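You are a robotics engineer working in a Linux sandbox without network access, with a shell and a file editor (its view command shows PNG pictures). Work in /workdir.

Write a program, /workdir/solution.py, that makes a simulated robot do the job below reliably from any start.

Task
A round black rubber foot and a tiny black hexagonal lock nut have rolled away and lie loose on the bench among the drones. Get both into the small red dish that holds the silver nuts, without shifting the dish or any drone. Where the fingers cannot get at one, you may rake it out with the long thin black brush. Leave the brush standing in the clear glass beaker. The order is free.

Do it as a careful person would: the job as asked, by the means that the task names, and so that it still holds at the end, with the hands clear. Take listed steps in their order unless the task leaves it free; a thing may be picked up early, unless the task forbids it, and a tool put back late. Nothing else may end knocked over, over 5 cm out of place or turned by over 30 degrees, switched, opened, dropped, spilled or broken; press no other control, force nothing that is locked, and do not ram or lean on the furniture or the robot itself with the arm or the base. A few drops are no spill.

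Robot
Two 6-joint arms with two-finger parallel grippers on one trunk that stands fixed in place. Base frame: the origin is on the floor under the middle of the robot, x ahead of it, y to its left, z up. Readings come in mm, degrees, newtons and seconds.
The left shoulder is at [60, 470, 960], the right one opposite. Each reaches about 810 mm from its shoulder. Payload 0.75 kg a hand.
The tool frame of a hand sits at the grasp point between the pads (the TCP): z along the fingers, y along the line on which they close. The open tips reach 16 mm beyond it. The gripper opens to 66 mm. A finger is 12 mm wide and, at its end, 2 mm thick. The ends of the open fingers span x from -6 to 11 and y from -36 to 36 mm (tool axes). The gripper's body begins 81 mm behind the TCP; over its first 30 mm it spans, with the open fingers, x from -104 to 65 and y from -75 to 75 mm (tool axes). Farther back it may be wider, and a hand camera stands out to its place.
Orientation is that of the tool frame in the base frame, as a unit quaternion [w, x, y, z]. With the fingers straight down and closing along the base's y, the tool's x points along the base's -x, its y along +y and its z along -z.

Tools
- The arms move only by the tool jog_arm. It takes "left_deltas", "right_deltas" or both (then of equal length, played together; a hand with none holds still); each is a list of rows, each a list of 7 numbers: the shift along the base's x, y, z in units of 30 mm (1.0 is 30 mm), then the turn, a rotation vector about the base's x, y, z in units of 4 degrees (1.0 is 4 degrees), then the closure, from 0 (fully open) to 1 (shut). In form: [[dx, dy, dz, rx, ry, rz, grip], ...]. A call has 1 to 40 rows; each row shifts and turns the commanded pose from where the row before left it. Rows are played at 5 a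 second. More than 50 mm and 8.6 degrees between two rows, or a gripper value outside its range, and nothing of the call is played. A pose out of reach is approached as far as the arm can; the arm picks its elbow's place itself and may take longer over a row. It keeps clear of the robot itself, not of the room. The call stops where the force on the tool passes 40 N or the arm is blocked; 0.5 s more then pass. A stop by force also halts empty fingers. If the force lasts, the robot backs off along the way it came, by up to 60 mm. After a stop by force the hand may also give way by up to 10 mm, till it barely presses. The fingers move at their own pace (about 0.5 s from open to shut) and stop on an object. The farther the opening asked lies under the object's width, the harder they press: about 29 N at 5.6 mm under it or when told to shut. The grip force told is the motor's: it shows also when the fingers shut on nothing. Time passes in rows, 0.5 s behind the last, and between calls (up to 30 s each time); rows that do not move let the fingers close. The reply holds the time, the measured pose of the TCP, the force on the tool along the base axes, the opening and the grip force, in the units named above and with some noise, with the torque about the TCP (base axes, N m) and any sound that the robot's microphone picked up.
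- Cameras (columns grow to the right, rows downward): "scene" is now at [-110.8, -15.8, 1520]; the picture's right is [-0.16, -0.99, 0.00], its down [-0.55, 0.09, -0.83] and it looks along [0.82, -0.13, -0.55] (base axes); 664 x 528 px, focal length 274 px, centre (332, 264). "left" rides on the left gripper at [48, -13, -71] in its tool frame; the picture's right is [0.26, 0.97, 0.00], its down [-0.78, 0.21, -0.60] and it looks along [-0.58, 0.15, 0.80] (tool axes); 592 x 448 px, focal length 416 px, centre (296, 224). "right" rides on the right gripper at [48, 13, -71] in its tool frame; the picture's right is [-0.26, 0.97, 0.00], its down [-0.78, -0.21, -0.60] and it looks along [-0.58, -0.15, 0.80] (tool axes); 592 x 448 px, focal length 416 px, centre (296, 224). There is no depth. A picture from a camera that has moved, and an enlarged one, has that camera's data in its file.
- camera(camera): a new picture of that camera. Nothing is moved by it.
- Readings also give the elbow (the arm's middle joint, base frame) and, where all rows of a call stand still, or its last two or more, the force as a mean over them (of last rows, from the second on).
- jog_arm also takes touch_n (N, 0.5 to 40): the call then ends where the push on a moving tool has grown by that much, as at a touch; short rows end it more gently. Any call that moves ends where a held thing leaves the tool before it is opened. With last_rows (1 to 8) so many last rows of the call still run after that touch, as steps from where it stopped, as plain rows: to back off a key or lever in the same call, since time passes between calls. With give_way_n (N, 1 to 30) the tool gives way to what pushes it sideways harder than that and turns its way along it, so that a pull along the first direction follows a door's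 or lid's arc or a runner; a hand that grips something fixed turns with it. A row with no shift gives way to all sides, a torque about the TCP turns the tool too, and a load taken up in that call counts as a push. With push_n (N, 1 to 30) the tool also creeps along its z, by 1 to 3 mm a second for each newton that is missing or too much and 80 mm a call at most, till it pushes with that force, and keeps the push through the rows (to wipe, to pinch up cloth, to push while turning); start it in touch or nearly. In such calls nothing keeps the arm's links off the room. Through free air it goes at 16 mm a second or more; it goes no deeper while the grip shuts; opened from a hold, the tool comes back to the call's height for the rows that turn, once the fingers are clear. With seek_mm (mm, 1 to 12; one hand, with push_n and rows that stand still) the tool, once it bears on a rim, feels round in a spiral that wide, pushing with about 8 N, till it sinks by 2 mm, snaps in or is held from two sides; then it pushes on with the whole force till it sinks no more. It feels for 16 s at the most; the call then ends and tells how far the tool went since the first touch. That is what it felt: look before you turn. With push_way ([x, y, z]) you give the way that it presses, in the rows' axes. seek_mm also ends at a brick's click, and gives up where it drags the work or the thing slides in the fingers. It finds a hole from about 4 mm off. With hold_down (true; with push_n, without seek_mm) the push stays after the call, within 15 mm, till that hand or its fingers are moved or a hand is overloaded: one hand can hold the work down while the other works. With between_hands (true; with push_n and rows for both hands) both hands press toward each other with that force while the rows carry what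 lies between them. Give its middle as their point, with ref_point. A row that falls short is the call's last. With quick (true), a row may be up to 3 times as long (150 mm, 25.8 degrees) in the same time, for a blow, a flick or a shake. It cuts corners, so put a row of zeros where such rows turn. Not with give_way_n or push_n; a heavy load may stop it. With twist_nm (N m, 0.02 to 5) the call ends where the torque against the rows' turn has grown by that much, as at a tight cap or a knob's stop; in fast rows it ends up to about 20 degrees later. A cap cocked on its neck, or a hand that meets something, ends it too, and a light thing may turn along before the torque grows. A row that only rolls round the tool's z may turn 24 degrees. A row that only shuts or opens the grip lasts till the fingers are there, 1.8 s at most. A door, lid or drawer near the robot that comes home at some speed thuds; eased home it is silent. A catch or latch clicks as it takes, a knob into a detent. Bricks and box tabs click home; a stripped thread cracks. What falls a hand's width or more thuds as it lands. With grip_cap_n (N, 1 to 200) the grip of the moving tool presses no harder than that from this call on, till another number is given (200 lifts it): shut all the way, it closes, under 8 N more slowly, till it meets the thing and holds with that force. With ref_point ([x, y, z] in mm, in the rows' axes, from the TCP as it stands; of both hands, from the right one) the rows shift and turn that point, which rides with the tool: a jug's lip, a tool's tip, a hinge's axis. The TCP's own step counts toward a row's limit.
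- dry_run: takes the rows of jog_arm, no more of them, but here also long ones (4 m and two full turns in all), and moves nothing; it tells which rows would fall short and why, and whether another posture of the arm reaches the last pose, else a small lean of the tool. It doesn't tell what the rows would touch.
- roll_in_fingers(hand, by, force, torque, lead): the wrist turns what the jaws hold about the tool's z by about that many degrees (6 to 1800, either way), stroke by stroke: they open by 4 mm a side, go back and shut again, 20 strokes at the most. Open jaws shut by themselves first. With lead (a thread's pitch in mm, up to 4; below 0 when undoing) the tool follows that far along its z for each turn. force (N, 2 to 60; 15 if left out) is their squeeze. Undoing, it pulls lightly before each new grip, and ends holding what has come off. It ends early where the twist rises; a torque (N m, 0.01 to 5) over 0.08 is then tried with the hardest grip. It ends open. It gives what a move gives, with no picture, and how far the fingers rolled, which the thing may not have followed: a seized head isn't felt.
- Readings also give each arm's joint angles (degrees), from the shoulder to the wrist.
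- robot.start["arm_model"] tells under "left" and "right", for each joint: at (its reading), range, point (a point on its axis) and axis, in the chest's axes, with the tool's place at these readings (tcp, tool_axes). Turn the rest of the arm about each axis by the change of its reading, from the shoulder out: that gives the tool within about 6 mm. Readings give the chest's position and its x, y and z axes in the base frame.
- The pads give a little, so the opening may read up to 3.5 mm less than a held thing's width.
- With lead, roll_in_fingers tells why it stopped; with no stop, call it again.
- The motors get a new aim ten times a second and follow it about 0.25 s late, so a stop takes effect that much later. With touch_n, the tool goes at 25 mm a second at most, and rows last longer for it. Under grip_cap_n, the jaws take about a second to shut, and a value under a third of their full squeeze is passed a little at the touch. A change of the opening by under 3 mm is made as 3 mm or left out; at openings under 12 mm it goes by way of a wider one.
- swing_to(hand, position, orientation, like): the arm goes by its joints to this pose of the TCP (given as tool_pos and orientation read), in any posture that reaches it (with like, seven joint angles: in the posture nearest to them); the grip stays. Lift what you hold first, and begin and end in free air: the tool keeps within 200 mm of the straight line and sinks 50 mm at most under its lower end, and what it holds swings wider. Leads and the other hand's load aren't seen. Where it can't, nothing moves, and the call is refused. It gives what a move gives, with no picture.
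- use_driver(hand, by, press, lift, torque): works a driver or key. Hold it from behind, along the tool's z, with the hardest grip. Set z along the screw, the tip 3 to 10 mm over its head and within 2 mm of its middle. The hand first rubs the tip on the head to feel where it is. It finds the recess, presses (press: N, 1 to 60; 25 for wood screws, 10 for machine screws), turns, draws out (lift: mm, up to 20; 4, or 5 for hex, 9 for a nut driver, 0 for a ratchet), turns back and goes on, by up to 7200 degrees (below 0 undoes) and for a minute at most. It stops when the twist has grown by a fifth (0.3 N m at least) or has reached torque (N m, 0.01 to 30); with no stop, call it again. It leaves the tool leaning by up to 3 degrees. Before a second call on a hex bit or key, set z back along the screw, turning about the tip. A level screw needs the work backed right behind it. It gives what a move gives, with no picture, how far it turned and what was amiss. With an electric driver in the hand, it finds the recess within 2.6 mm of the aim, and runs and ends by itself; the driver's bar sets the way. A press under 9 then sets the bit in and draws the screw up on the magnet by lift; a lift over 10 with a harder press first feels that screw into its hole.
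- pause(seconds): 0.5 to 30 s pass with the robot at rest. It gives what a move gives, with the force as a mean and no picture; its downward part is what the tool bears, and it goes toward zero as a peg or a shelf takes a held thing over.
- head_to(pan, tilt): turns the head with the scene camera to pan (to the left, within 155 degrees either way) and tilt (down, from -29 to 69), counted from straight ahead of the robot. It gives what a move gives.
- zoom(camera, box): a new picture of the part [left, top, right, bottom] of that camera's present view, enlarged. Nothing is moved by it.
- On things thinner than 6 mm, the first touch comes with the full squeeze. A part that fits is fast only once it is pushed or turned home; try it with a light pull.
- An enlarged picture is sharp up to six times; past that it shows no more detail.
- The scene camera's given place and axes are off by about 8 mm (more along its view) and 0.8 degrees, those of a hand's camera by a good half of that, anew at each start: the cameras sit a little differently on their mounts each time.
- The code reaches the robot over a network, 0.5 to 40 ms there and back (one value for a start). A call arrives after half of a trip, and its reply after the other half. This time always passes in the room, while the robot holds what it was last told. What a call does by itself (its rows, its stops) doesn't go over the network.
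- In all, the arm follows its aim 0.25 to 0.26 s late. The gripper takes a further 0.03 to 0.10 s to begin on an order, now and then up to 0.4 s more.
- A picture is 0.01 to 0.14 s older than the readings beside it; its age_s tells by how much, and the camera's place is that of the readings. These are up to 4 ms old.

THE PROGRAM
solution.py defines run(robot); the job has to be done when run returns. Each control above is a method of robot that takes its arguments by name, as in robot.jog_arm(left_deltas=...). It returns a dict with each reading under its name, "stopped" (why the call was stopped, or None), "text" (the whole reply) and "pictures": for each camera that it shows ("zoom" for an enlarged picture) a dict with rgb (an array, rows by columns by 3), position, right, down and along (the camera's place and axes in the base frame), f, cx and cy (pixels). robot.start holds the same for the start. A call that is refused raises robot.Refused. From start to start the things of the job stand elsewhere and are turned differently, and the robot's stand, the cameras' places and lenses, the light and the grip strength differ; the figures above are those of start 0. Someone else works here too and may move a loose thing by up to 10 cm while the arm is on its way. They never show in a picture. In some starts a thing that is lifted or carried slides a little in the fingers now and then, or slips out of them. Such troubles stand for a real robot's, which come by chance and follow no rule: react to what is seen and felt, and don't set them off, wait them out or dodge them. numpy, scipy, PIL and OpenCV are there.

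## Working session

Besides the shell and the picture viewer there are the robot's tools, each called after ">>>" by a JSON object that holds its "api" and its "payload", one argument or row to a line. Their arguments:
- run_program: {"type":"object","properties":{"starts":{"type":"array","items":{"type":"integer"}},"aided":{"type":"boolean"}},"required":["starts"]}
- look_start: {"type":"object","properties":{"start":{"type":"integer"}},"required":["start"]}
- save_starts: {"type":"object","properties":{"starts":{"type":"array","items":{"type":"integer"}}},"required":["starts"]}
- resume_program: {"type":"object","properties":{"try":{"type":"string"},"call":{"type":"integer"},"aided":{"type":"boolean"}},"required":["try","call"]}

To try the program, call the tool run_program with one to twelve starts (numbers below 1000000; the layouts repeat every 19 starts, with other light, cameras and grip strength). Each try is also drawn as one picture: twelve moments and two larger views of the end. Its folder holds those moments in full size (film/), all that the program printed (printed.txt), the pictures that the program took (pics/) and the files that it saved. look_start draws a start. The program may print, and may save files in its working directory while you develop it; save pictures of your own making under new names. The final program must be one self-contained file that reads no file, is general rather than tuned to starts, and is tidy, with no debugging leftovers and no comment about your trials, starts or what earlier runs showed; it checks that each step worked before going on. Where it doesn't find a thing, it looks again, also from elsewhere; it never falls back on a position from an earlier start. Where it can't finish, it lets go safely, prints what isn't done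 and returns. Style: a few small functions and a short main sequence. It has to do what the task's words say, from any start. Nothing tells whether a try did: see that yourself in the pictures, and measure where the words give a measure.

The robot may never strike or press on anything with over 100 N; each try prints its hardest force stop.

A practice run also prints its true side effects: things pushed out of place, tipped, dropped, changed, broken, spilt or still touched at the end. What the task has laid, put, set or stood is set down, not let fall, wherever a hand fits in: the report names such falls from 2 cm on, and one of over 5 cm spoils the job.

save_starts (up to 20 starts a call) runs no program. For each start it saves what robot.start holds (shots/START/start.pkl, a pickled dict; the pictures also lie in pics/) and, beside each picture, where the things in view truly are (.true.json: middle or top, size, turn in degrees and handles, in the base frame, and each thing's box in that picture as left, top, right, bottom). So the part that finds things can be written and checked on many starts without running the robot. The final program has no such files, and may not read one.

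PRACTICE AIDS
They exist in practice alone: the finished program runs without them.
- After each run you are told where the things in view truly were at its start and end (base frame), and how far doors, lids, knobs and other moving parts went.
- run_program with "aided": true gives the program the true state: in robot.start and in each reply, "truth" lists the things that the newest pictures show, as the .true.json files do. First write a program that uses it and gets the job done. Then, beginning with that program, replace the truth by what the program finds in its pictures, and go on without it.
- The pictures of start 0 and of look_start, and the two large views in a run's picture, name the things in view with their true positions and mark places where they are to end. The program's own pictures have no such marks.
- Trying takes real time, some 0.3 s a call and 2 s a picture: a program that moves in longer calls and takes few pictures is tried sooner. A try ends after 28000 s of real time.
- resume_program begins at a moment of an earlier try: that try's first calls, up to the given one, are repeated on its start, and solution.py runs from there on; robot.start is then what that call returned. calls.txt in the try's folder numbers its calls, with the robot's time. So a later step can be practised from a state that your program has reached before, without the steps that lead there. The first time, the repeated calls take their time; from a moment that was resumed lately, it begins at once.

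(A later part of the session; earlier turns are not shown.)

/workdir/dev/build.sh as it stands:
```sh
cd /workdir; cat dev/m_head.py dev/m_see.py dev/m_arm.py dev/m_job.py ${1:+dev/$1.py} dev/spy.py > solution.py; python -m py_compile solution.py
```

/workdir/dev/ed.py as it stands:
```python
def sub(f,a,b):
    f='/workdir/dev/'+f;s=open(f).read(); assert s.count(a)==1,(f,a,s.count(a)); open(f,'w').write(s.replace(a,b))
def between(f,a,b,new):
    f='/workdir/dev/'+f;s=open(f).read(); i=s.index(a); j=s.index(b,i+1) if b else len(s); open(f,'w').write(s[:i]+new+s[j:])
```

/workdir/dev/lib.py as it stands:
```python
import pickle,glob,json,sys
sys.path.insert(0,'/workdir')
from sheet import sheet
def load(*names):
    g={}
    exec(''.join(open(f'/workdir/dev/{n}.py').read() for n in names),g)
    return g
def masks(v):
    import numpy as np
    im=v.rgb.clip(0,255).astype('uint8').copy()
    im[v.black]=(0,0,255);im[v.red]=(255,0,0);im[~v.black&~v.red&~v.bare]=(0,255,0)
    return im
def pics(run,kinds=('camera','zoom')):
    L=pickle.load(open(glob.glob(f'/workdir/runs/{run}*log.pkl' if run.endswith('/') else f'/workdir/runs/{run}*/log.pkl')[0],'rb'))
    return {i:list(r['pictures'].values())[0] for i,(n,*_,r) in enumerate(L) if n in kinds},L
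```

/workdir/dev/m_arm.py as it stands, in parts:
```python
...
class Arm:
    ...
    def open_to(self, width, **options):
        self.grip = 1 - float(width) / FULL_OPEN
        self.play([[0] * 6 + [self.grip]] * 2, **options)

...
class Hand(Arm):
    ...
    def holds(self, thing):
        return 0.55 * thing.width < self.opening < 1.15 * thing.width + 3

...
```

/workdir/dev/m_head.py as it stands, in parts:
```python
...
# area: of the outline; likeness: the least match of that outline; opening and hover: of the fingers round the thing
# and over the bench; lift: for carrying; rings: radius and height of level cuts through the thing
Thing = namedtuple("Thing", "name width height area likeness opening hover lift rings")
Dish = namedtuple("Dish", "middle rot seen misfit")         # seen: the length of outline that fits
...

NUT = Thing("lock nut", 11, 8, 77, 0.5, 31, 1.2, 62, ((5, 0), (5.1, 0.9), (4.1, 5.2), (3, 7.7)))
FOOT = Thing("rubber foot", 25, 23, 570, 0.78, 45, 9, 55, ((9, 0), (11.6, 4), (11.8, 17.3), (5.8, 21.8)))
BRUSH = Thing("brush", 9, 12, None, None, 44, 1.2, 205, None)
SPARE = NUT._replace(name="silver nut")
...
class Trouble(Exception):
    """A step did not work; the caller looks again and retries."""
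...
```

```bash
cd /workdir; cat dev/m_arm.py
```

```text
# ---------------------------------------------------------------- moving


class Arm:
    """One arm, steered joint by joint so that sag and friction can be allowed for."""

    def __init__(self, robot, side):
        self.robot, self.side = robot, side
        model = robot.start["arm_model"][side]
        shoulder, elbow, wrist = np.array(model["point"])[[1, 3, 5]]
        self.shoulder = shoulder + robot.start["chest position"]
        links = np.diff([shoulder, elbow, wrist, model["tcp"]], axis=0)
        self.upper, self.fore, self.hand = np.linalg.norm(links, axis=1)
        self.crook = model["at"][3] - np.degrees(np.arccos(links[0] @ links[1] / self.upper / self.fore))
        self.sag, self.way, self.grip = SAG, np.zeros(6), 0.0
        self.read(robot.start)
        self.aim = self.pos, self.rot

    def fk(self, q):
        fore = turn("ZY", [q[0], q[1] + q[2]])
        rot = fore @ turn("ZYZ", q[3:])
        elbow = self.shoulder + self.upper * turn("ZY", [q[0], q[1] + self.crook])[:, 2]
        return elbow + self.fore * fore[:, 2] + self.hand * rot[:, 2], rot

    def ik(self, pos, rot):
        x, y, z = pos - self.hand * rot[:, 2] - self.shoulder
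        cos = (x * x + y * y + z * z - self.upper ** 2 - self.fore ** 2) / (2 * self.upper * self.fore)
        bend = np.arccos(np.clip(cos, -1, 1))
        rise = np.arctan2(self.fore * np.sin(bend), self.upper + self.fore * np.cos(bend))
        q = np.degrees([np.arctan2(y, x), np.arctan2(np.hypot(x, y), z) - rise, bend]) + [0, -self.crook, self.crook]
        wrist = Rotation.from_matrix(turn("ZY", [q[0], q[1] + q[2]]).T @ rot)
        return np.r_[q, wrist.as_euler("ZYZ", degrees=True)]

    def margin(self, pos, rot):
        """Degrees left to the nearest joint limit at this pose."""
        q = self.ik(pos, rot)
        return min((q - JOINT_LOW).min(), (JOINT_HIGH - q).min())

    def strain(self, pos, rot):
        """A cost for stretching the arm, whose friction then reads as a force near the one that stops it."""
        return max(0, 58 - self.ik(pos, rot)[2]) / 2

    def within_reach(self, pos, rot):
        """pos, drawn in toward the shoulder as far as the arm needs."""
        for part in np.linspace(0, 0.5, 51):
            nearer = pos + (self.shoulder - pos) * [part, part, 0]
            if self.ik(nearer, rot)[2] >= JOINT_LOW[2]:
                break
        return nearer

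    def read(self, reply):
        self.pos = np.array(reply[self.side + "_tool_pos"])
        self.rot = Rotation.from_quat(reply[self.side + "_orientation"], scalar_first=True).as_matrix()
        self.opening, self.upthrust = reply[self.side + "_opening"], reply[self.side + "_wrist_force"][2]
        self.q, self.parked = self.ik(self.pos, self.rot), False

    def play(self, rows, **options):
        for first in range(0, len(rows), 40):
            reply = self.robot.jog_arm(**{self.side + "_deltas": rows[first:first + 40]}, **options)
            self.read(reply)
            if reply["stopped"]:
                self.aim = self.pos, self.rot
                raise Trouble(reply["stopped"])

    def follow(self, path, free=True):
        """Play a list of joint postures, each aimed ahead by what the joints will trail."""
        before, rows = self.q, []
        for q in path:
            self.way = np.where(abs(q - before) > 0.06, np.sign(q - before), self.way)
            pos, rot = self.fk(q + self.sag + FRICTION * self.way)
            spin = Rotation.from_matrix(rot @ self.aim[1].T).as_rotvec(degrees=True)
            step = np.r_[(pos - self.aim[0]) / 30, spin / 4]
            parts = int(max(np.linalg.norm(step[:3]) / 1.6, np.linalg.norm(step[3:]) / 2.1)) + 1
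            rows += [[*(step / parts).tolist(), self.grip]] * parts
            self.aim, before = (pos, rot), q
        self.play(rows + [[0] * 6 + [self.grip]])
        if free:
            self.sag = self.sag + 0.4 * np.clip(path[-1] - self.q, -1, 1)

    def travel(self, pos, rot):
        """Go through free air, all joints in step."""
        goal = self.ik(pos, rot)
        count = int(max(abs(goal - self.q).max() / 6, np.linalg.norm(pos - self.pos) / 30)) + 2
        self.follow(np.linspace(self.q, goal, count + 1)[1:])

    def line(self, pos, rot, step=15, free=True):
        """Go in a straight line; free is false where the tool may touch something."""
        if self.ik(pos, rot)[2] < 20:
            raise Trouble(f"the {self.side} arm cannot reach there")
        spin = Rotation.from_matrix(rot @ self.rot.T).as_rotvec()
        count = int(max(np.linalg.norm(pos - self.pos) / step, np.degrees(np.linalg.norm(spin)) / 5)) + 1
        path = [self.ik(self.pos + (pos - self.pos) * part, Rotation.from_rotvec(spin * part).as_matrix() @ self.rot)
                for part in np.arange(1, count + 1) / count]
        self.follow(path, free)

    def nudge(self, up):
        self.aim = self.aim[0] + up * UP, self.aim[1]
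        self.play([[0, 0, float(up) / 30, 0, 0, 0, self.grip], [0] * 6 + [self.grip]])

    def lower_to(self, pos, rot):
        """Settle over pos and come straight down, so that the joints' friction holds no surprise at the end."""
        for _ in range(4):
            self.line(pos + 12 * UP, rot, 10)
            if np.linalg.norm((pos - self.pos)[:2]) < 1.5:
                break
        self.line(pos + 5 * UP, rot, 3, free=False)
        for _ in range(2):
            if self.pos[2] > pos[2] + 0.5:
                self.nudge(max(pos[2] - self.pos[2], -6))

    def touch_down(self):
        """Sink in short steps till something holds the tool up, then ease off."""
        for height in self.pos[2] - np.arange(2, 37, 2):
            self.nudge(-2)
            if self.pos[2] > height + (2.5 if self.upthrust > 8 else 6):     # friction alone can stall it briefly
                return self.nudge(self.pos[2] - height)
        raise Trouble("nothing was felt below the tool")

    def open_to(self, width, **options):
        self.grip = 1 - float(width) / FULL_OPEN
        self.play([[0] * 6 + [self.grip]] * 2, **options)

    def park(self):
        """Lift the hand out of the head camera's view; the closing swing sets the motors' aim to a known pose."""
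        pos, rot = self.shoulder + [200, -0.08 * self.shoulder[1], 270], tool_rot(0, 15)
        self.travel(pos, rot)
        quat = Rotation.from_matrix(rot).as_quat(scalar_first=True)
        self.read(self.robot.swing_to(hand=self.side, position=pos.tolist(), orientation=quat.tolist()))
        self.aim, self.sag, self.parked = (pos, rot), SAG, True


class Hand(Arm):
    """An arm with its camera and what it holds."""

    def __init__(self, robot, side):
        super().__init__(robot, side)
        told = (robot.start["pictures"][side]["position"] - self.pos) @ self.rot
        self.mounts = told + np.array([grid([0, 0], 18, 18, z, 0.5) for z in range(-15, 16, 3)]) @ turn("y", 30)
        self.evidence = np.zeros(self.mounts.shape[:3])
        self.load = None

    def look(self):
        """A picture, its camera moved to where the fingertips in all pictures so far show that it truly sits."""
        view = View(self.robot.camera(camera=self.side)["pictures"][self.side])
        if self.load is None:
            tips = finger_edges(self.opening) @ self.rot.T
            self.evidence += [edge_scores(view, tips, view.eye - layer @ self.rot.T) for layer in self.mounts]
        view.eye = self.pos + self.rot @ self.mounts.reshape(-1, 3)[self.evidence.argmax()]
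        return view

    def look_past_fingers(self):
        """A picture with the open fingers left out."""
        view, corners = self.look(), finger_edges(self.opening)[1].reshape(2, -1, 3)[:, [0, 14, 27]]
        (left, right), (width, height) = view.project(self.pos + corners @ self.rot.T), view.size
        free = np.vstack([[0, 0], [0, left[0, 1] + 30], left, [left[2, 0], height],
                          [right[2, 0] + 60, height], right[::-1], [width, right[0, 1] - 10], [width, 0]])
        return view.keep(view.filled(free))

    def look_down_at(self, place):
        rot = tool_rot(bearing(place - self.shoulder), 0)
        self.travel(self.within_reach(place + rot @ [75, 0, -260], rot), rot)
        return self.look_past_fingers()

    def tip_height(self):
        return self.pos[2] + (finger_points(self.opening) @ self.rot[2]).min()

    def holds(self, thing):
        return 0.55 * thing.width < self.opening < 1.15 * thing.width + 3

    def check_hold(self):
        if not self.holds(self.load.thing):
            raise Trouble(f"the {self.load.thing.name} slipped")

    def let_go(self, wider):
        self.load = None
        self.open_to(min(self.opening + wider, FULL_OPEN))

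    def put_back(self):
        """Set what is held down where it was taken."""
        thing, pos, rot, _ = self.load
        self.line(np.r_[self.pos[:2], max(self.pos[2], pos[2] + thing.lift)], self.rot)
        self.travel(pos + thing.lift * UP, rot)
        self.line(pos + 10 * UP, rot)
        self.touch_down()

    def withdraw(self):
        """Put back whatever is still held and park with open fingers. Tells whether the hand got there."""
        for _ in range(TRIES):
            try:
                if self.load and self.holds(self.load.thing):
                    self.put_back()
                if self.grip == 1:
                    self.let_go(12)
                if not self.parked:
                    above = np.r_[self.pos[:2] - 30 * self.rot[:2, 2], max(self.pos[2], RIM + 70)]
                    self.line(self.within_reach(above, self.rot), self.rot, 25)
                    self.grip = 0.0
                    self.park()
                return True
            except (Trouble, self.robot.Refused) as trouble:
                print("Trouble:", trouble)
        self.let_go(12)
        return False
```

```bash
cd /workdir; cat dev/m_job.py
```

```text
# ---------------------------------------------------------------- planning


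class Bench:
    """What the cameras have shown of the bench."""

    def __init__(self, robot):
        self.robot, self.placed, self.misses = robot, set(), []
        robot.head_to(pan=0, tilt=47)
        self.survey()

    def survey(self):
        """Look anew with the head camera; both hands are parked."""
        self.whole, self.view = head_view(self.robot)
        self.beaker, self.dish, self.contents, self.sights = None, None, [], {thing: [] for thing in THINGS}
        self.add("scene", self.whole, self.view)
        if self.beaker is not None and brush_stands(self.view, self.beaker):
            self.placed.add(BRUSH)

    def add(self, camera, whole, view):
        """Take from this view what is not yet known; whole is the camera's picture that the view shows a part of."""
        if self.beaker is None:
            self.beaker = find_beaker(view, [500, 150], 230, 400)
        if (dish := find_dish(view)) and dish.seen > 240:
            contents = dish_contents(close_up(self.robot, camera, whole, dish.middle, 150), dish)
            self.placed |= {thing for thing, _ in contents}
            if self.dish is None:
                self.dish, self.contents = dish._replace(middle=view.slid(dish.middle, BENCH)), contents
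        for thing in THINGS:
            self.sights[thing] += [sight for sight in find(view, thing)
                                   if all(np.linalg.norm(sight.place - miss) > 8 for miss in self.misses)]

    def shows(self, thing):
        """Whether the thing is at its goal, or both it and its goal are in sight."""
        goal = self.beaker if thing is BRUSH else self.dish
        return thing in self.placed or bool(self.sights[thing]) and goal is not None

    def search(self, hands, thing):
        """Look from above with the hands' cameras till the thing and its goal are known."""
        for hand in hands:
            places = np.array([[420, 60, BENCH], [420, 290, BENCH], [570, 300, BENCH], [570, 130, BENCH]])
            for place in ([self.dish.middle] if self.dish else []) + list(places * [1, np.sign(hand.shoulder[1]), 1]):
                view = hand.look_down_at(place)
                self.add(hand.side, view, view)
                if self.shows(thing):
                    return hand.park()
            hand.park()
        self.misses = []
        raise Trouble(f"the {thing.name} or its goal is nowhere in sight")

    def obstacles(self, view, place):
        """Points on the beaker and on what else stands round this place."""
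        points = [clutter(view, place)]
        if self.beaker is not None:
            top = 80 if BRUSH in self.placed else 1
            points += [circle(BEAKER_RADIUS + 3) + self.beaker + up * UP for up in range(-90, top, 6)]
        return KDTree(np.vstack(points))


def grasp_pose(thing, place, rot):
    """Where the TCP belongs so that the ends of the pads lie on the thing."""
    ahead = {NUT: tilt_of(rot) ** 2 / 125 + 0.5, FOOT: 0, BRUSH: NECK}[thing]       # tilted pads bear on their heels
    pos = place - rot @ [2.5, 0, 12 if thing is FOOT else 14] + ahead * turn("z", heading_of(rot))[:, 0]
    return np.r_[pos[:2], place[2] + thing.hover - (finger_points(thing.opening) @ rot[2]).min()]


def first_look(thing, place, rot):
    """A pose on the way in to a grasp, looking down steeply, where the fingers are still higher than the beaker."""
    rot = rot @ turn("y", 15 if thing is BRUSH else 0)
    pos, way = grasp_pose(thing, place, rot), rot @ BACK
    return pos + way * max(130, (RIM + 45 - pos[2]) / way[2]), rot


def upright(rot, heading):
    """The turn of a hand that took the lying brush at rot, once the brush's end points down."""
    return turn("ZY", [heading + 180, 90]) @ turn("z", -heading_of(rot)) @ rot


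def crowding(obstacles, pos, rot, opening):
    """A cost for the room that the hand lacks on its way in to this pose; the last millimetres count threefold."""
    points = hand_points(opening) @ rot.T + pos
    way = [points + back * rot @ BACK for back in (0, 15, 30, 45, 70, 100)]
    room = min(obstacles.query(way, distance_upper_bound=20)[0].min(), 20)
    return 20 - room + 2 * max(0, 6 - room)


def cheapest(plans, complaint):
    """Of plans that each begin with their cost, the best one."""
    if not plans:
        raise Trouble(complaint)
    return min(plans, key=lambda plan: plan[0])[1:]


def plan_lump(hands, bench, thing, sight):
    """The hand and turn that take the nut or the foot steeply and with room, and reach the dish; the foot upright."""
    place, obstacles, plans = sight.place, bench.obstacles(sight.view, sight.place), []
    for hand, tilt in product(hands, range(0, 46, 5)):
        outward = bearing(bench.dish.middle - hand.shoulder)
        over_dish = bench.dish.middle + 30 * UP, tool_rot(outward, 45 if thing is NUT else tilt)
        for swing in range(-90, 91, 10) if hand.margin(*over_dish) > 5 else []:
            rot = tool_rot(bearing(place - hand.shoulder) + swing, tilt)
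            pos = grasp_pose(thing, place, rot)
            if min(hand.margin(pos, rot), hand.margin(*first_look(thing, place, rot))) > 4:
                cost = crowding(obstacles, pos, rot, thing.opening) + abs(swing) / 20 + tilt / 3
                plans.append((cost + hand.strain(pos, rot) + hand.strain(*over_dish) / 2, hand, rot))
    return cheapest(plans, f"no hand reaches both the {thing.name} and the dish")


def free_spots(bench, thing):
    """The roomiest spots in the dish's frame, and the room there; the nut leaves the best one to the foot."""
    spots = grid([0, 0], 26, 20, 0).reshape(-1, 3)
    room = (DISH_CORE + 8.5 - abs(spots))[:, :2].min(axis=1)
    for other, spot in bench.contents:
        room = np.minimum(room, np.linalg.norm(spots - spot, axis=1) - other.width / 2)
    if thing is NUT and FOOT not in bench.placed:
        room = np.minimum(room, np.linalg.norm(spots - spots[room.argmax()], axis=1) - FOOT.width / 2 - 1)
    best = np.argsort(-room)[:1 if thing is FOOT else 150]
    return spots[best], room[best] - thing.width / 2


def plan_spot(hand, bench, shift):
    """The spot in the dish's frame and the turn of the hand that keep clear of what lies in and around the dish."""
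    (thing, _, picked, base), dish, plans = hand.load, bench.dish, []
    spots, room = free_spots(bench, thing)
    inside = KDTree(np.vstack([dish_wall()] + [circle(other.width / 2 - 1, 18) + spot + up * UP for other, spot
                                               in bench.contents for up in range(4, other.height + 3, 3)]))
    around = bench.obstacles(bench.view, dish.middle)
    for more, swing in product(range(0, 46 if thing is NUT else 21, 5), range(-60, 61, 5)):
        rot = tool_rot(bearing(dish.middle - hand.shoulder) + swing, tilt_of(picked) + more)
        fingers = (finger_points(hand.opening + 6) - base) @ rot.T @ dish.rot
        clear = inside.query(spots[:, None] + 2 * UP + fingers, distance_upper_bound=9)[0].min(axis=1)
        score = np.minimum(clear, 8) + np.minimum(room, 6)
        pos = dish.middle + dish.rot @ spots[score.argmax()] - rot @ base
        if hand.margin(pos + shift + 30 * UP, rot) > 3:
            cost = crowding(around, pos, rot, hand.opening) / 2 + abs(swing) / 30 + more * thing.width / 60
            plans.append((cost + hand.strain(pos + shift, rot) - score.max(), spots[score.argmax()], rot))
    return cheapest(plans, "the dish is out of reach")


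def plan_brush(hands, bench, sight):
    """The hand and turn that take the brush next to its head, and the heading at which it goes into the beaker."""
    place, obstacles, plans = sight.place, bench.obstacles(sight.view, sight.place), []
    for hand, tilt, lean in product(hands, (20, 25, 30, 35), (0, -8, 8, -16, 16)):
        rot = turn("ZXY", [sight.heading, lean, 180 - tilt])
        pos = grasp_pose(BRUSH, place, rot)
        poses = first_look(BRUSH, place, rot), (pos, rot), (pos + BRUSH.lift * UP, rot)
        if min(hand.margin(*pose) for pose in poses) < 3:
            continue
        cost = crowding(obstacles, pos, rot, BRUSH.opening) + hand.strain(pos, rot)
        cost += abs(tilt - 30) / 5 + abs(lean) / 3
        for swing in range(-80, 81, 10):
            inward = bearing(bench.beaker - hand.shoulder) + swing
            low, high = ((bench.beaker + up * UP, upright(rot, inward)) for up in (10, 130))
            if min(hand.margin(*low), hand.margin(*high)) > 5:
                hides = max(0, 50 - abs(inward - bearing(bench.beaker - bench.view.eye)))
                plans.append((cost + hand.strain(*high) + abs(swing) / 20 + hides / 5, hand, rot, inward))
    return cheapest(plans, "no hand reaches both the brush and the beaker")


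# ---------------------------------------------------------------- the steps


def sight_near(view, thing, place, within):
    """The likeliest sight of the thing near this place in a picture of the hand's camera, or None."""
    return next((sight for sight in find(view, thing, slack=45) if np.linalg.norm(sight.place - place) < within), None)


def track(view, thing, place, rot):
    """The thing's place from close by, and the hand's turn, which is set along the brush."""
    sight = sight_near(view, thing, place, 30)
    if thing is not BRUSH:                                  # its edges also show where it merges with a shadow
        start = view.slid(sight.place, place[2]) if sight else place
        place, score = match_lump(view, thing, start, 4 + 0.6 * thing.width)
        if score > 0.45:
            return place, rot
    elif sight:
        return sight.place, turn("z", sight.heading - heading_of(rot)) @ rot
    raise Trouble(f"the {thing.name} is no longer before the fingers")


def close_in(hand, thing, place, rot):
    """Come down round the thing by sight till the fingers feel the bench. Gives its place and the hand's turn."""
    pos, steep = first_look(thing, place, rot)
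    hand.travel(np.r_[pos[:2], max(pos[2], RIM + 100)], steep)
    hand.line(pos, steep, 25)
    sight = sight_near(hand.look_past_fingers(), thing, place, 45)
    if sight is None:
        raise Missing(f"the {thing.name} is not where it was seen")
    place, rot = track(sight.view, thing, sight.place, rot)
    hand.grip = 1 - thing.opening / FULL_OPEN
    hand.line(grasp_pose(thing, place, rot) + 45 * rot @ BACK, rot)
    view = hand.look_past_fingers()
    place, rot = track(view, thing, place, rot)
    hand.lower_to(grasp_pose(thing, place, rot) + (8 - thing.hover) * UP, rot)
    hand.touch_down()
    if abs(hand.tip_height() - BENCH) > 16:
        raise Trouble("the fingers met something other than the bench")
    return view.slid(place, hand.tip_height()), rot


def centre(hand, thing, place, rot):
    """Set the open fingers evenly round the thing, just off the bench. Gives its place."""
    for moves in range(TRIES + 1):
        if thing is not BRUSH:
            place, _ = track(hand.look(), thing, place, rot)
        pos = grasp_pose(thing, place, rot)
        if moves == TRIES or moves and np.linalg.norm(pos - hand.pos) < 1 + thing.width / 10:
            return place
        hand.line(hand.pos + 8 * UP, rot, 4, free=False)
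        hand.lower_to(pos, rot)


def pick(hand, thing, place, rot):
    """Grip the thing and lift it. Gives how far from the given place the arm found it."""
    found, rot = close_in(hand, thing, place, rot)
    found = centre(hand, thing, found, rot)
    if thing is not BRUSH:
        hand.open_to(0, grip_cap_n=6)                       # gently at first, so that it settles between the pads
    hand.open_to(0, grip_cap_n=200)
    if not hand.holds(thing):
        raise Trouble(f"the fingers missed the {thing.name}")
    hand.load = Load(thing, hand.pos, hand.rot, (found - hand.pos) @ hand.rot * [1, 0, 1])
    hand.line(hand.pos + thing.lift * UP, rot)
    hand.check_hold()
    return found - place


def sight_dish(hand, pos, rot, middle, yaw, within):
    """The dish's middle as the hand's camera shows it from pos or, failing that, from beside pos."""
    for aside in 0, 25, -25:
        hand.line(pos + aside * rot[:, 1], rot, 20)
        hand.check_hold()
        dish = fit_dish(hand.look(), middle, yaw)
        if dish.seen > 100 and np.linalg.norm(dish.middle - middle) < within:
            held = hand.pos + hand.rot @ hand.load.base
            return held + (dish.middle - held) @ dish.rot @ turn("z", -yaw)     # a turned dish means a turned hand
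    raise Trouble("the dish is not where it was seen")


def put_in_dish(hand, bench, shift):
    """Carry the held thing to a free spot, aim by the dish's outline and set it down."""
    spot, rot = plan_spot(hand, bench, shift)
    middle, yaw = bench.dish.middle + shift, bearing(bench.dish.rot[:, 0])
    offset = turn("z", yaw) @ spot + 5 * UP - rot @ hand.load.base
    for height, within in (75, 55), (42, 15):
        back = 30 * rot[:, 0] + (height - 30 * rot[2, 0]) / rot[2, 2] * rot[:, 2]
        middle = sight_dish(hand, middle + offset + back, rot, middle, yaw, within)
    hand.line(middle + offset + 36 * UP, rot, 12)
    hand.check_hold()
    hand.lower_to(middle + offset, rot)
    hand.let_go(5 + hand.load.thing.width / 8)
    hand.line(hand.pos + 40 * UP, rot, 8)


def aim_brush(hand, bench, tip, rot, shift):
    """Steer the brush's end (tip, in the tool frame) by the head camera. Gives the rim's middle as the arm reckons."""
    beaker, offset = bench.beaker, 25 * UP + clear_sight(bench.view, bench.beaker + 25 * UP)
    hand.travel(beaker + offset + shift + 10 * UP - rot @ tip, rot)
    for _ in range(TRIES + 1):
        hand.line(beaker + offset + shift - rot @ tip, rot)
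        hand.check_hold()
        end, view = hand.pos + hand.rot @ tip, close_up(hand.robot, "scene", bench.whole, beaker, 190)
        beaker, seen = find_beaker(view, beaker, 120, 120), brush_end(view, bench.view, end - shift)
        if beaker is None or seen is None:
            break
        shift = end - seen
        if np.linalg.norm((beaker + offset - seen)[:2]) < 8:
            return beaker + shift
    raise Trouble("the brush cannot be aimed at the beaker")


def put_in_beaker(hand, bench, inward, shift):
    """Turn the brush upright, lower it to the beaker's floor and lean it toward the rim before letting go."""
    _, _, picked, base = hand.load
    tip = base + (HANDLE * turn("z", heading_of(picked))[:, 0] + 6 * UP) @ picked * [1, 0, 1]
    rot = upright(picked, inward)
    mouth = aim_brush(hand, bench, tip, rot, shift)
    for up in 25, BENCH + 17 - RIM:
        hand.line(mouth + up * UP - rot @ tip, rot, 10)
    hand.touch_down()
    rot = turn("ZYZ", [inward, 12, -inward]) @ rot
    hand.line(hand.pos + hand.rot @ tip - rot @ tip, rot, 4, free=False)
    hand.let_go(16)
    hand.line(hand.pos - 60 * rot[:, 2], rot, 10)


def bring(hands, bench, thing):
    """One go at bringing the thing to its goal."""
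    if not bench.shows(thing):
        bench.search(hands if thing is BRUSH else hands[::-1], thing)
    if thing in bench.placed:
        return
    sight = bench.sights[thing][0]
    try:
        if thing is BRUSH:
            hand, rot, inward = plan_brush(hands, bench, sight)
            put_in_beaker(hand, bench, inward, pick(hand, thing, sight.place, rot))
        else:
            hand, rot = plan_lump(hands, bench, thing, sight)
            put_in_dish(hand, bench, pick(hand, thing, sight.place, rot))
    except Missing:
        bench.misses.append(sight.place)
        raise


def run(robot):
    hands = [Hand(robot, side) for side in ("left", "right")]
    for hand in hands:
        hand.park()
    bench = Bench(robot)
    for _, thing, _ in product(range(ROUNDS), THINGS, range(TRIES)):
        if thing in bench.placed:
            continue
        try:
            bring(hands, bench, thing)
        except (Trouble, robot.Refused) as trouble:
            print("Trouble:", trouble)
        if not all([hand.withdraw() for hand in hands]):
            break
        bench.survey()
    undone = [thing.name for thing in THINGS if thing not in bench.placed]
    print("Not done: " + ", ".join(undone) if undone else "All done.")
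```

```bash
cd /workdir; ls runs | tail -8; cat dev/exp.py; cat dev/spy.py; cat dev/brief.sh; for r in runs/028* runs/029*; do echo == $r; grep -n -i "reach\|MISS\|slip" $r/printed.txt | head -30; done
```

```text
028_start27
028_start30
028_start31
029_start12
029_start17
029_start27
029_start30
029_start31
# ---- experiment: nut grips
_gp=grasp_pose;_D=[0]
def grasp_pose(thing,place,rot):
    return _gp(thing,place,rot)+_D[0]*turn('z',heading_of(rot))[:,0]
def _nut():
    t=_spy.truth['lock nut'];return np.array(t['centre']),t['tilt'],t['yaw']
def _run(robot):
    rng=np.random.default_rng(int(abs(robot.start['left_tool_pos'][0]*100+robot.start['right_tool_pos'][1]*10)))
    hands = [Hand(robot, side) for side in ("left", "right")]
    for hand in hands: hand.park()
    bench=Bench(robot);s=bench.sights[NUT][0];hand,rot=plan_lump(hands,bench,NUT,s)
    p=s.place
    for _ in range(3):
        try: pick(hand,NUT,p,rot);break
        except Trouble as e: print('EXP first',e,_nut());hand.withdraw();p=np.r_[_nut()[0][:2],BENCH]
    else: return
    T=_spy.truth;obs=[(np.array(T[n]['centre'][:2]),r) for n,r in (('rubber foot',15),('nut dish',65),('lab beaker',60))]+[(np.array(T['flux brush']['centre'][:2])+[0,y],8) for y in (-80,-40,0,40)]
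    home=s.place;obs+=[(home[:2]+[31,38],25),(home[:2]+[170,72],60)]
    cand=grid(home+[45,145,0],35,55,BENCH,5).reshape(-1,3)
    spot=max(cand,key=lambda c:min(np.linalg.norm(c[:2]-o)-r for o,r in obs));dbg('EXP spot',spot,min(np.linalg.norm(spot[:2]-o)-r for o,r in obs))
    out=bearing(spot-hand.shoulder)-15
    for trial in range(14):
        try:
            if hand.load and hand.holds(NUT):
                tilt=np.degrees(np.arccos(-hand.load.rot[2,2]));r=tool_rot(out+rng.uniform(-20,20),tilt);p=spot-r@hand.load.base
                hand.line(p+62*UP,r,25)
                if abs(_nut()[1])>45: hand.line(p+30*UP,r)
                else: hand.line(p+10*UP,r);hand.touch_down()
            hand.let_go(14);hand.line(hand.pos+60*UP,hand.rot,25);hand.look()
            c,t0,y0=_nut()
            if c[2]<890: break
            tilt=0;cap=(8,200)[trial%2];h=out+rng.uniform(-20,20)
            hand.grip=0.0
            found,rot=close_in(hand,NUT,np.r_[c[:2],BENCH],tool_rot(h,tilt));found=centre(hand,NUT,found,rot)
            c,t0,y0=_nut();err=(hand.pos-_gp(NUT,found,rot))@turn('z',h)
            hand.open_to(0,grip_cap_n=6);hand.open_to(0,grip_cap_n=cap);c1,t1,y1=_nut()
            msg=f'EXP tilt {tilt*1000+cap} d {_D[0]} real {err[0]:.1f} side {err[1]:.1f} up {err[2]:.1f} t0 {t0} hex {(y0-h)%60:.0f} closed {hand.opening} t1 {t1} moved {((c1-c)@turn("z",h)).round().tolist()}'
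            if hand.holds(NUT):
                hand.load = Load(NUT, hand.pos, hand.rot, (found - hand.pos) @ hand.rot * [1, 0, 1])
                try:
                    hand.line(hand.pos+62*UP,rot);hand.check_hold();p=hand.pos
                    
                    for leg in range(8):
                        hand.line(p+[0,-40 if leg%2 else 60,15*(leg%2)],rot@turn('z',20*(leg%2)),20);hand.check_hold();msg+=f' {hand.opening}'
                    hand.look();msg+=f' held {hand.opening} t2 {_nut()[1]}'
                except Trouble as e:
                    q=hand.pos;hand.let_go(10);hand.line(q+[0,0,100],rot,25);hand.look();hand.robot.camera(camera='scene');msg+=f' SLIP h{q[2]-917:.0f} went {np.linalg.norm((_nut()[0]-q)[:2]):.0f} z{_nut()[0][2]}'
            else: msg+=' MISS'
            print(msg)
        except Trouble as e: print('EXP trouble',e)
    hand.withdraw()

# ---------------- development only ----------------
import pickle as _pickle, time as _time, traceback as _tb
class Spy:
    def __init__(s, robot):
        s._r = robot; s.start = robot.start; s.Refused = robot.Refused; s.log = [('start', {}, robot.start)]; s.truth = {}; s._t(robot.start); s.last=robot.start
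    def _t(s, r):
        for t in r.get('truth') or []:
            s.truth[t['name']] = t
    def __getattr__(s, name):
        f = getattr(s._r, name)
        def call(**kw):
            r = f(**kw); s._t(r); s.log.append((name, kw, r))
            if 'clock' in r: s.last=r
            return r
        return call
    def dump(s): _pickle.dump(s.log, open('log.pkl', 'wb'))
def dbg(*a): print('[%d %.0f]'%(len(_spy.log)-1,_spy.last['clock']),*[str(x).replace('array','').replace('np.float64','') for x in a])
def _truth(name, found):
    t=_spy.truth.get({'brush':'flux brush'}.get(name,name))
    return t and ('true',t['centre'],t['tilt'],(found-t['centre']))
def _in_dish(name):
    t,d=_spy.truth.get(name),_spy.truth.get('nut dish')
    if t and d:
        p=(np.array(t['centre'])-d['centre'])@turn('z',d['yaw']); return 'err',min((p*s-_S['spot'] for s in (1,-1)),key=lambda e:np.linalg.norm(e[:2]))[:2],'z',t['foot_top_z'][0],'tilt',t['tilt'],'dish',d['centre'][:2]
def _end():
    t,b=_spy.truth.get('flux brush'),_spy.truth.get('lab beaker')
    return t and b and ('brush-beaker',np.array(t['centre'])-b['centre'],t['foot_top_z'],'tilt',t['tilt'],'beaker',b['centre'],b['tilt'])
_S={}
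def _after(owner,name):
    def deco(note):
        f=owner[name] if isinstance(owner,dict) else getattr(owner,name)
        def g(*a,**k):
            r=f(*a,**k)
            try: note(r,*a,**k)
            except Exception: print('spy',_tb.format_exc())
            return r
        if isinstance(owner,dict): owner[name]=g
        else: setattr(owner,name,g)
    return deco
_G=globals()
def _hr(hand,rot,place): return hand.side,'tilt',round(np.degrees(np.arccos(-rot[2,2]))),'swing',round((heading_of(rot)-bearing(place-hand.shoulder)+180)%360-180),'elbow',round(hand.ik(place+10*UP,rot)[2])
@_after(Bench,'add')
def _(r,b,cam,*a): dbg('bench',cam,'beaker',b.beaker,'dish',b.dish and (b.dish.middle[:2],round(b.dish.seen)),'sights',[[s.place[:2].round().tolist() for s in v] for v in b.sights.values()],'placed',[t.name[0] for t in b.placed])
@_after(_G,'dish_contents')
def _(r,*a): dbg('contents',*[t.name[0]+'(%d,%d)'%tuple(s[:2]) for t,s in r])
@_after(_G,'cheapest')
def _(r,plans,c): _S['cost']=round(min(p[0] for p in plans),1)
@_after(_G,'plan_lump')
def _(r,hands,b,t,s): dbg('plan',t.name,_S['cost'],*_hr(*r,s.place))
@_after(_G,'plan_brush')
def _(r,hands,b,s): dbg('plan brush',_S['cost'],*_hr(*r[:2],s.place),'inward',round(r[2]))
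@_after(_G,'plan_spot')
def _(r,h,b,s): _S['spot']=r[0];dbg('spot',r[0],_S['cost'],*_hr(h,r[1],b.dish.middle))
@_after(_G,'match_lump')
def _(r,*a): _S['score']=round(100*r[1])
@_after(_G,'track')
def _(r,v,t,p,rot): dbg('track',r[0]-p,_S['score'] if t is not BRUSH else round(heading_of(r[1])-heading_of(rot),1))
@_after(_G,'sight_near')
def _(r,v,t,p,w):
    if w>40: dbg('locate',t.name,r and r.place-p,r and _truth(t.name,r.place))
@_after(Hand,'look')
def _(r,h):
    if h.load is None: dbg('mount',h.mounts.reshape(-1,3)[h.evidence.argmax()])
@_after(Arm,'touch_down')
def _(r,h): dbg('touch',round(h.tip_height(),1),_spy.last[h.side+'_wrist_force'],_end() if h.load and h.load.thing is BRUSH else '')
@_after(_G,'centre')
def _(r,h,t,p,rot): dbg('centred',round(r[2],1),(grasp_pose(t,r,rot)-h.pos)@turn('z',heading_of(rot)))
@_after(_G,'pick')
def _(r,h,t,*a): dbg('lifted',t.name,h.opening,'base',h.load.base,'shift',r)
@_after(_G,'fit_dish')
def _(r,v,m,yaw):
    if _S.get('held'): dbg('dish',r.middle-m,'twist',Rotation.from_matrix(r.rot@turn('z',-yaw)).as_rotvec(degrees=True),'seen',round(r.seen),_truth('nut dish',r.middle))
_sd=sight_dish
def sight_dish(*a):
    _S['held']=1
    try: return _sd(*a)
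    finally: _S['held']=0
_lg=Hand.let_go
def _let_go(h,w):
    t=h.load and h.load.thing
    if t: dbg('letting go',t.name,h.opening,_end() if t is BRUSH else 'spot' in _S and _in_dish(t.name));_S['thing']=t
    _lg(h,w)
Hand.let_go=_let_go
@_after(_G,'put_in_dish')
def _(r,*a): dbg('left',_S['thing'].name,_in_dish(_S['thing'].name))
@_after(_G,'brush_end')
def _(r,v,b,e): dbg('end',r,'expected',e,_end())
@_after(_G,'put_in_beaker')
def _(r,*a): dbg('released',_end())
_run = run
def run(robot):
    np.set_printoptions(suppress=True, precision=1, linewidth=200)
    global _spy
    _spy = spy = Spy(robot)
    import sys
    out=sys.stdout; sys.stdout=open('dev.txt','w')
    try: _run(spy)
    except Exception: print(_tb.format_exc())
    finally:
        spy.dump(); sys.stdout.close(); sys.stdout=out
# usage: brief.sh N pattern  (last N runs)
cd /workdir
for d in $(ls -d runs/* | tail -$1); do echo "== $d"; grep -E "${2:-Trouble|lifted|] left|released|done|Error|spy}" $d/dev.txt | cut -c1-${3:-170}; done
== runs/028_start12
== runs/028_start17
== runs/028_start22
== runs/028_start27
== runs/028_start30
== runs/028_start31
== runs/029_start12
== runs/029_start17
== runs/029_start27
== runs/029_start30
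== runs/029_start31
```

```bash
cd /workdir; for r in runs/028* runs/029*; do echo == $r; grep -n -i "reach\|MISS\|slip" $r/dev.txt | cut -c1-220 | head -8; done; grep -n -B12 -A3 "17.1" runs/029_start17/dev.txt | cut -c1-200 | head -60
```

```text
== runs/028_start12
55:EXP tilt 10 d -2.0 real -2.0 side -0.4 up -0.9 t0 0 hex 47 closed 8.5 t1 0 moved [-1.0, -2.0, 0.0] SLIP
== runs/028_start17
101:EXP tilt 200 d 0.0 real 1.4 side -0.7 up 1.0 t0 98 hex 23 closed 11.1 t1 98 moved [0.0, -1.0, 1.0] SLIP
115:EXP tilt 10010 d 5.428571428571429 real 5.9 side -0.5 up 1.7 t0 180 hex 36 closed 0.0 t1 180 moved [-9.0, -2.0, 0.0] MISS
184:EXP tilt 10 d 4.0 real 3.8 side 0.1 up 0.8 t0 180 hex 51 closed 8.7 t1 179 moved [-1.0, -2.0, 0.0] SLIP
== runs/028_start22
== runs/028_start27
80:EXP tilt 10 d 4.0 real 3.7 side -0.1 up -0.5 t0 0 hex 16 closed 9.7 t1 0 moved [0.0, 0.0, 0.0] SLIP
110:EXP tilt 200 d -4.0 real -4.9 side -0.5 up -0.1 t0 0 hex 23 closed 0.0 t1 0 moved [0.0, 0.0, 0.0] MISS
168:EXP tilt 200 d -2.0 real -3.4 side -0.6 up -0.9 t0 0 hex 16 closed 8.4 t1 3 moved [2.0, -1.0, 1.0] SLIP
170:EXP trouble the right arm cannot reach there
171:EXP trouble the right arm cannot reach there
172:EXP trouble the right arm cannot reach there
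173:EXP trouble the right arm cannot reach there
174:EXP trouble the right arm cannot reach there
== runs/028_start30
175:EXP tilt 200 d 0.0 real 0.2 side 0.1 up 1.0 t0 0 hex 1 closed 0.0 t1 0 moved [0.0, 0.0, 0.0] MISS
188:EXP tilt 200 d -2.0 real -2.1 side 0.5 up 0.6 t0 0 hex 27 closed 9.0 t1 0 moved [1.0, 1.0, 0.0] SLIP
191:EXP trouble the right arm cannot reach there
192:EXP trouble the right arm cannot reach there
193:EXP trouble the right arm cannot reach there
194:EXP trouble the right arm cannot reach there
195:EXP trouble the right arm cannot reach there
== runs/028_start31
136:EXP tilt 200 d 0.0 real -0.9 side 0.4 up 0.3 t0 0 hex 41 closed 9.0 t1 2 moved [-1.0, 1.0, 1.0] SLIP
208:EXP tilt 10 d -4.0 real -5.6 side -0.5 up 0.1 t0 0 hex 16 closed 0.0 t1 0 moved [16.0, -1.0, 0.0] MISS
== runs/029_start12
39:EXP tilt 200 d 0 real -0.7 side -1.2 up -0.5 t0 0 hex 42 closed 9.2 t1 0 moved [0.0, -1.0, 0.0] 8.2 SLIP h79 went 128 z904.0
99:EXP tilt 200 d 0 real -1.0 side -0.5 up -0.1 t0 0 hex 33 closed 9.5 t1 2 moved [-0.0, 1.0, 0.0] 9.5 9.5 9.5 9.5 9.5 9.5 SLIP h69 went 17 z904.0
100:EXP trouble the right arm cannot reach there
101:EXP trouble the right arm cannot reach there
102:EXP trouble the right arm cannot reach there
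103:EXP trouble the right arm cannot reach there
104:EXP trouble the right arm cannot reach there
105:EXP trouble the right arm cannot reach there
== runs/029_start17
83:EXP trouble the right arm cannot reach there
96:EXP tilt 8 d 0 real 0.4 side -0.6 up 0.3 t0 0 hex 34 closed 17.1 t1 0 moved [0.0, 0.0, 0.0] MISS
110:EXP trouble the right arm cannot reach there
111:EXP trouble the right arm cannot reach there
112:EXP trouble the right arm cannot reach there
113:EXP trouble the right arm cannot reach there
114:EXP trouble the right arm cannot reach there
115:EXP trouble the right arm cannot reach there
== runs/029_start27
47:EXP trouble the right arm cannot reach there
48:EXP trouble the right arm cannot reach there
49:EXP trouble the right arm cannot reach there
50:EXP trouble the right arm cannot reach there
51:EXP trouble the right arm cannot reach there
52:EXP trouble the right arm cannot reach there
53:EXP trouble the right arm cannot reach there
54:EXP trouble the right arm cannot reach there
== runs/029_start30
53:EXP tilt 200 d 0 real -0.2 side 0.9 up 1.1 t0 0 hex 7 closed 8.1 t1 0 moved [-0.0, 2.0, 0.0] 8.1 SLIP h75 went 66 z904.0
54:EXP trouble the right arm cannot reach there
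55:EXP trouble the right arm cannot reach there
56:EXP trouble the right arm cannot reach there
57:EXP trouble the right arm cannot reach there
58:EXP trouble the right arm cannot reach there
59:EXP trouble the right arm cannot reach there
60:EXP trouble the right arm cannot reach there
== runs/029_start31
31-EXP tilt 8 d 0 real -0.2 side 0.2 up 0.1 t0 0 hex 14 closed 8.5 t1 5 moved [1.0, -1.0, 1.0] 8.5 8.5 8.5 8.5 8.5 8.5 8.5 8.2 held 8.2 t2 6
32-[92 111] touch 902.9 [-0.5, -0.8, 6.9] 
33-[92 111] letting go lock nut 8.2 False
34-[95 114] mount [ 50.3  11.3 -68.3]
35-[98 118] mount [ 50.3  11.3 -68.3]
36-[98 118] locate lock nut [-2.5 -3.5  0. ] ('true', [399.0, -115.0, 904.0], 0, ([-2.5, -3.5, -4. ]))
37-[98 118] track [-0.1 -0.1  0. ] 81
38-[100 122] mount [ 50.3  11.3 -68.3]
39-[100 122] track [1.8 1.4 0. ] 73
40-[110 133] touch 900.5 [-1.1, 0.4, 7.8] 
41-[111 133] mount [ 50.3  11.3 -68.3]
42-[111 133] track [0.8 0.3 0. ] 79
43:[117 139] mount [ 50.3  11.3 -68.3]
44:[117 139] track [ 0.  -0.2  0. ] 76
45:[117 139] centred 900.5 [-0.6  0.1 -1.4]
46-EXP tilt 200 d 0 real 0.6 side -0.1 up 1.4 t0 0 hex 2 closed 8.2 t1 0 moved [-1.0, -1.0, 0.0] 8.2 8.2 8.2 8.2 8.2 8.0 7.9 7.9 held 7.9 t2 0
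47-[139 170] touch 903.1 [-0.8, -1.4, 7.8] 
48-[139 170] letting go lock nut 8.2 False
--
84-[237 284] mount [ 50.3  11.3 -68.3]
85-[240 287] mount [ 50.3  11.3 -68.3]
86-[240 287] locate lock nut [-3.  -2.9  0. ] ('true', [418.0, -61.0, 904.0], 0, ([-3. , -2.9, -4. ]))
87-[240 287] track [-0.1 -0.1  0. ] 81
88-[242 290] mount [ 50.3  11.3 -68.3]
89-[242 290] track [1.4 1.1 0. ] 75
90-[252 301] touch 900.2 [2.5, 1.9, 7.7] 
91-[253 301] mount [ 50.3  11.3 -68.3]
92-[253 301] track [1.1 0.2 0. ] 79
93-[258 306] mount [ 50.3  11.3 -68.3]
94-[258 306] track [0.1 0.1 0. ] 77
95-[258 306] centred 900.2 [-0.4  0.6 -0.3]
96:EXP tilt 8 d 0 real 0.4 side -0.6 up 0.3 t0 0 hex 34 closed 17.1 t1 0 moved [0.0, 0.0, 0.0] MISS
97-[263 316] mount [ 50.3  11.3 -68.3]
98-[266 320] mount [ 50.3  11.3 -68.3]
99-[266 320] locate lock nut [-3.6 -4.2  0. ] ('true', [419.0, -62.0, 904.0], 0, ([-3.6, -4.2, -4. ]))
```

```bash
cd /workdir; sed -n 70,84p runs/029_start17/dev.txt | cut -c1-200;  sed -n 30,48p runs/029_start27/dev.txt | cut -c1-200; cat dev/calls.py; cat > dev/t23.py <<'E'
import pickle,sys,numpy as np
log=pickle.load(open(sys.argv[1]+'/log.pkl','rb'))
for i in range(int(sys.argv[2]),min(int(sys.argv[3]),len(log))):
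    n,kw,r=log[i]
    print(i,n,{k:v for k,v in kw.items() if 'deltas' not in k},r.get('right_tool_pos'),r.get('right_opening'),r.get('right_finger_force'),r.get('right_wrist_force'),r.get('right_joint angles'),r.get('stopped'))
E
python dev/t23.py runs/029_start17 255 264
```

```text
[200 242] mount [ 50.3  11.3 -68.3]
[200 242] track [1.6 0.7 0. ] 72
[209 252] touch 900.4 [-0.3, 0.5, 8.0] 
[210 252] mount [ 50.3  11.3 -68.3]
[210 252] track [1.3 0.6 0. ] 74
[216 258] mount [ 50.3  11.3 -68.3]
[216 258] track [-0.4  0.2  0. ] 71
[222 264] mount [ 50.3  11.3 -68.3]
[222 264] track [-0.1 -0.2  0. ] 73
[228 271] mount [ 50.3  11.3 -68.3]
[228 271] track [-0.   0.1  0. ] 73
[228 271] centred 900.4 [-1.5  0.8 -1.9]
[233 279] letting go lock nut 0.0 False
EXP trouble the right arm cannot reach there
[237 284] mount [ 50.3  11.3 -68.3]
[74 83] mount [ 48.5   9.5 -73.1]
[74 83] track [-0.2 -0.3  0. ] 70
[74 83] centred 907.1 [ 0.7 -0.5  1.9]
EXP trouble stopped in row 2 (right hand): the held thing left the tool; the commanded pose is now the measured one
[79 90] mount [ 48.5   9.5 -73.1]
[82 94] mount [ 48.5   9.5 -73.1]
[82 94] locate lock nut [7.2 0.9 0. ] ('true', [435.0, -92.0, 904.0], 0, ([ 7.2,  0.9, -4. ]))
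[82 94] track [-0.1  0.4  0. ] 81
[84 97] mount [ 48.5   9.5 -73.1]
[84 97] track [-4.5  0.3  0. ] 72
[95 109] touch 899.7 [4.0, 5.0, 5.8] 
[96 109] mount [ 48.5   9.5 -73.1]
[96 109] track [-3.   1.7  0. ] 68
[104 117] mount [ 48.5   9.5 -73.1]
[104 117] track [0.2 0.2 0. ] 71
[104 117] centred 899.7 [ 0.9 -1.6  0.9]
[107 123] letting go lock nut 9.0 False
EXP trouble the right arm cannot reach there
EXP trouble the right arm cannot reach there
import sys;sys.path.insert(0,'/workdir/dev')
from lib import *
import numpy as np
np.set_printoptions(suppress=True,precision=1,linewidth=200)
P,L=pics(sys.argv[1]);side=sys.argv[2]
for i in range(int(sys.argv[3]),int(sys.argv[4])+1):
    n,kw,r=L[i]
    if r and 'clock' in r:
        d=np.array(kw.get(side+'_deltas',[[0]*7]))
        T={t['name']:(t['centre'],t['tilt']) for t in r.get('truth') or [] if t['name'] in sys.argv[5:]}
        print(i,n,len(d),d[:,:3].sum(0)*30,round(r['clock'],1),r[side+'_tool_pos'],'F',r[side+'_wrist_force'],'o',r[side+'_opening'],r[side+'_finger_force'],T,(r['stopped'] or '')[:90])
255 jog_arm {} [419.1, -62.2, 926.8] 30.9 0.1 [-18.5, -18.4, -5.7] [48.6, 41.7, 0.0, 51.8, 0.1, 86.6, 25.1] None
256 jog_arm {} [420.2, -62.0, 924.0] 30.9 0.0 [3.6, 4.5, 7.6] [48.5, 41.8, 0.0, 52.0, 0.1, 86.0, 25.1] None
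257 jog_arm {} [420.8, -61.9, 917.7] 30.9 0.0 [3.2, 4.4, 6.1] [48.5, 42.1, 0.0, 52.8, 0.1, 85.1, 25.2] None
258 camera {'camera': 'right'} None None None None None None
259 jog_arm {'grip_cap_n': 6} [421.0, -62.3, 916.3] 20.4 3.8 [8.6, 10.1, 9.5] [48.5, 42.0, 0.0, 53.2, -0.1, 84.6, 25.6] None
260 jog_arm {'grip_cap_n': 8} [421.1, -62.4, 916.3] 17.1 4.6 [12.5, 13.2, 13.6] [48.5, 42.0, 0.0, 53.2, -0.1, 84.6, 25.6] None
261 jog_arm {} [420.9, -62.6, 916.6] 31.5 0.0 [-9.9, -11.8, -3.5] [48.5, 42.0, 0.0, 53.2, -0.1, 84.7, 25.6] None
262 jog_arm {} [421.1, -62.7, 978.4] 31.5 0.0 [-21.4, -22.9, -9.5] [48.5, 42.5, 0.0, 40.4, -0.2, 97.1, 24.7] None
263 camera {'camera': 'right'} None None None None None None
```

```bash
cd /workdir/dev; python - <<'E'
from ed import *
sub('m_head.py','''# and over the bench; lift: for carrying; rings: radius and height of level cuts through the thing
Thing = namedtuple("Thing", "name width height area likeness opening hover lift rings")''','''# and over the bench; squeeze (N) and lift: for carrying; rings: radius and height of level cuts through the thing
Thing = namedtuple("Thing", "name width height area likeness opening hover squeeze lift rings")''')
sub('m_head.py','31, 1.2, 62,','31, 1.2, 11, 62,')
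sub('m_head.py','45, 9, 55,','45, 9, 200, 55,')
sub('m_head.py','44, 1.2, 205,','44, 1.2, 200, 205,')
sub('m_job.py','''    if thing is not BRUSH:
        hand.open_to(0, grip_cap_n=6)                       # gently at first, so that it settles between the pads
    hand.open_to(0, grip_cap_n=200)
    if not hand.holds(thing):
        raise Trouble(f"the fingers missed the {thing.name}")
''','''    hand.grasp(thing)
''')
sub('m_arm.py','''    def check_hold(self):''','''    def grasp(self, thing):
        if thing is not BRUSH:
            self.open_to(0, grip_cap_n=6)                   # gently at first, so that it settles between the pads
        self.open_to(0, grip_cap_n=thing.squeeze)
        if self.opening > thing.width + 2:                  # a light squeeze stalls where the tips rub the bench
            self.open_to(0, grip_cap_n=200)
        if not self.holds(thing):
            raise Trouble(f"the fingers missed the {thing.name}")

    def check_hold(self):''')
E
cd ..; sh dev/build.sh; awk 'length>120{print FILENAME": "FNR": "length}' dev/m_*.py; grep -h "lifted" runs/02[0-4]*/dev.txt | awk '{print $4,$5,$6}' | sort | uniq -c | awk '{printf "%s %s %s %s; ",$1,$2,$3,$4}' | cut -c1-2500
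```

```text
dev/m_view.py: 19: 130
1 20.5 base [; 1 20.7 base [; 1 20.9 base [; 2 21.1 base [; 1 21.2 base [; 1 5.7 base [23.2; 1 5.8 base [22.4; 1 5.9 base [23.6; 1 5.9 base [23.7; 1 6.5 base [23.; 1 8.2 base [; 1 8.5 base [; 2 8.6 base [; 1 8.7 base [; 1 9.1 base [; 2 brush 5.7 base; 10 brush 5.8 base; 4 brush 5.9 base; 10 brush 6.0 base; 1 brush 6.3 base; 3 brush 6.5 base; 1 lock nut 7.4; 1 lock nut 7.7; 1 lock nut 7.8; 1 lock nut 8.0; 2 lock nut 8.1; 1 lock nut 8.2; 3 lock nut 8.4; 1 lock nut 8.5; 2 lock nut 8.6; 3 lock nut 8.7; 2 lock nut 8.8; 3 lock nut 9.0; 2 lock nut 9.1; 1 lock nut 9.3; 1 lock nut 9.4; 1 lock nut 9.6; 1 rubber foot 19.4; 1 rubber foot 19.9; 1 rubber foot 20.1; 1 rubber foot 20.3; 2 rubber foot 20.4; 2 rubber foot 20.5; 2 rubber foot 20.6; 2 rubber foot 20.7; 2 rubber foot 20.8; 5 rubber foot 21.1; 1 rubber foot 21.2; 1 rubber foot 21.3; 2 rubber foot 21.4; 1 rubber foot 21.5; 
```

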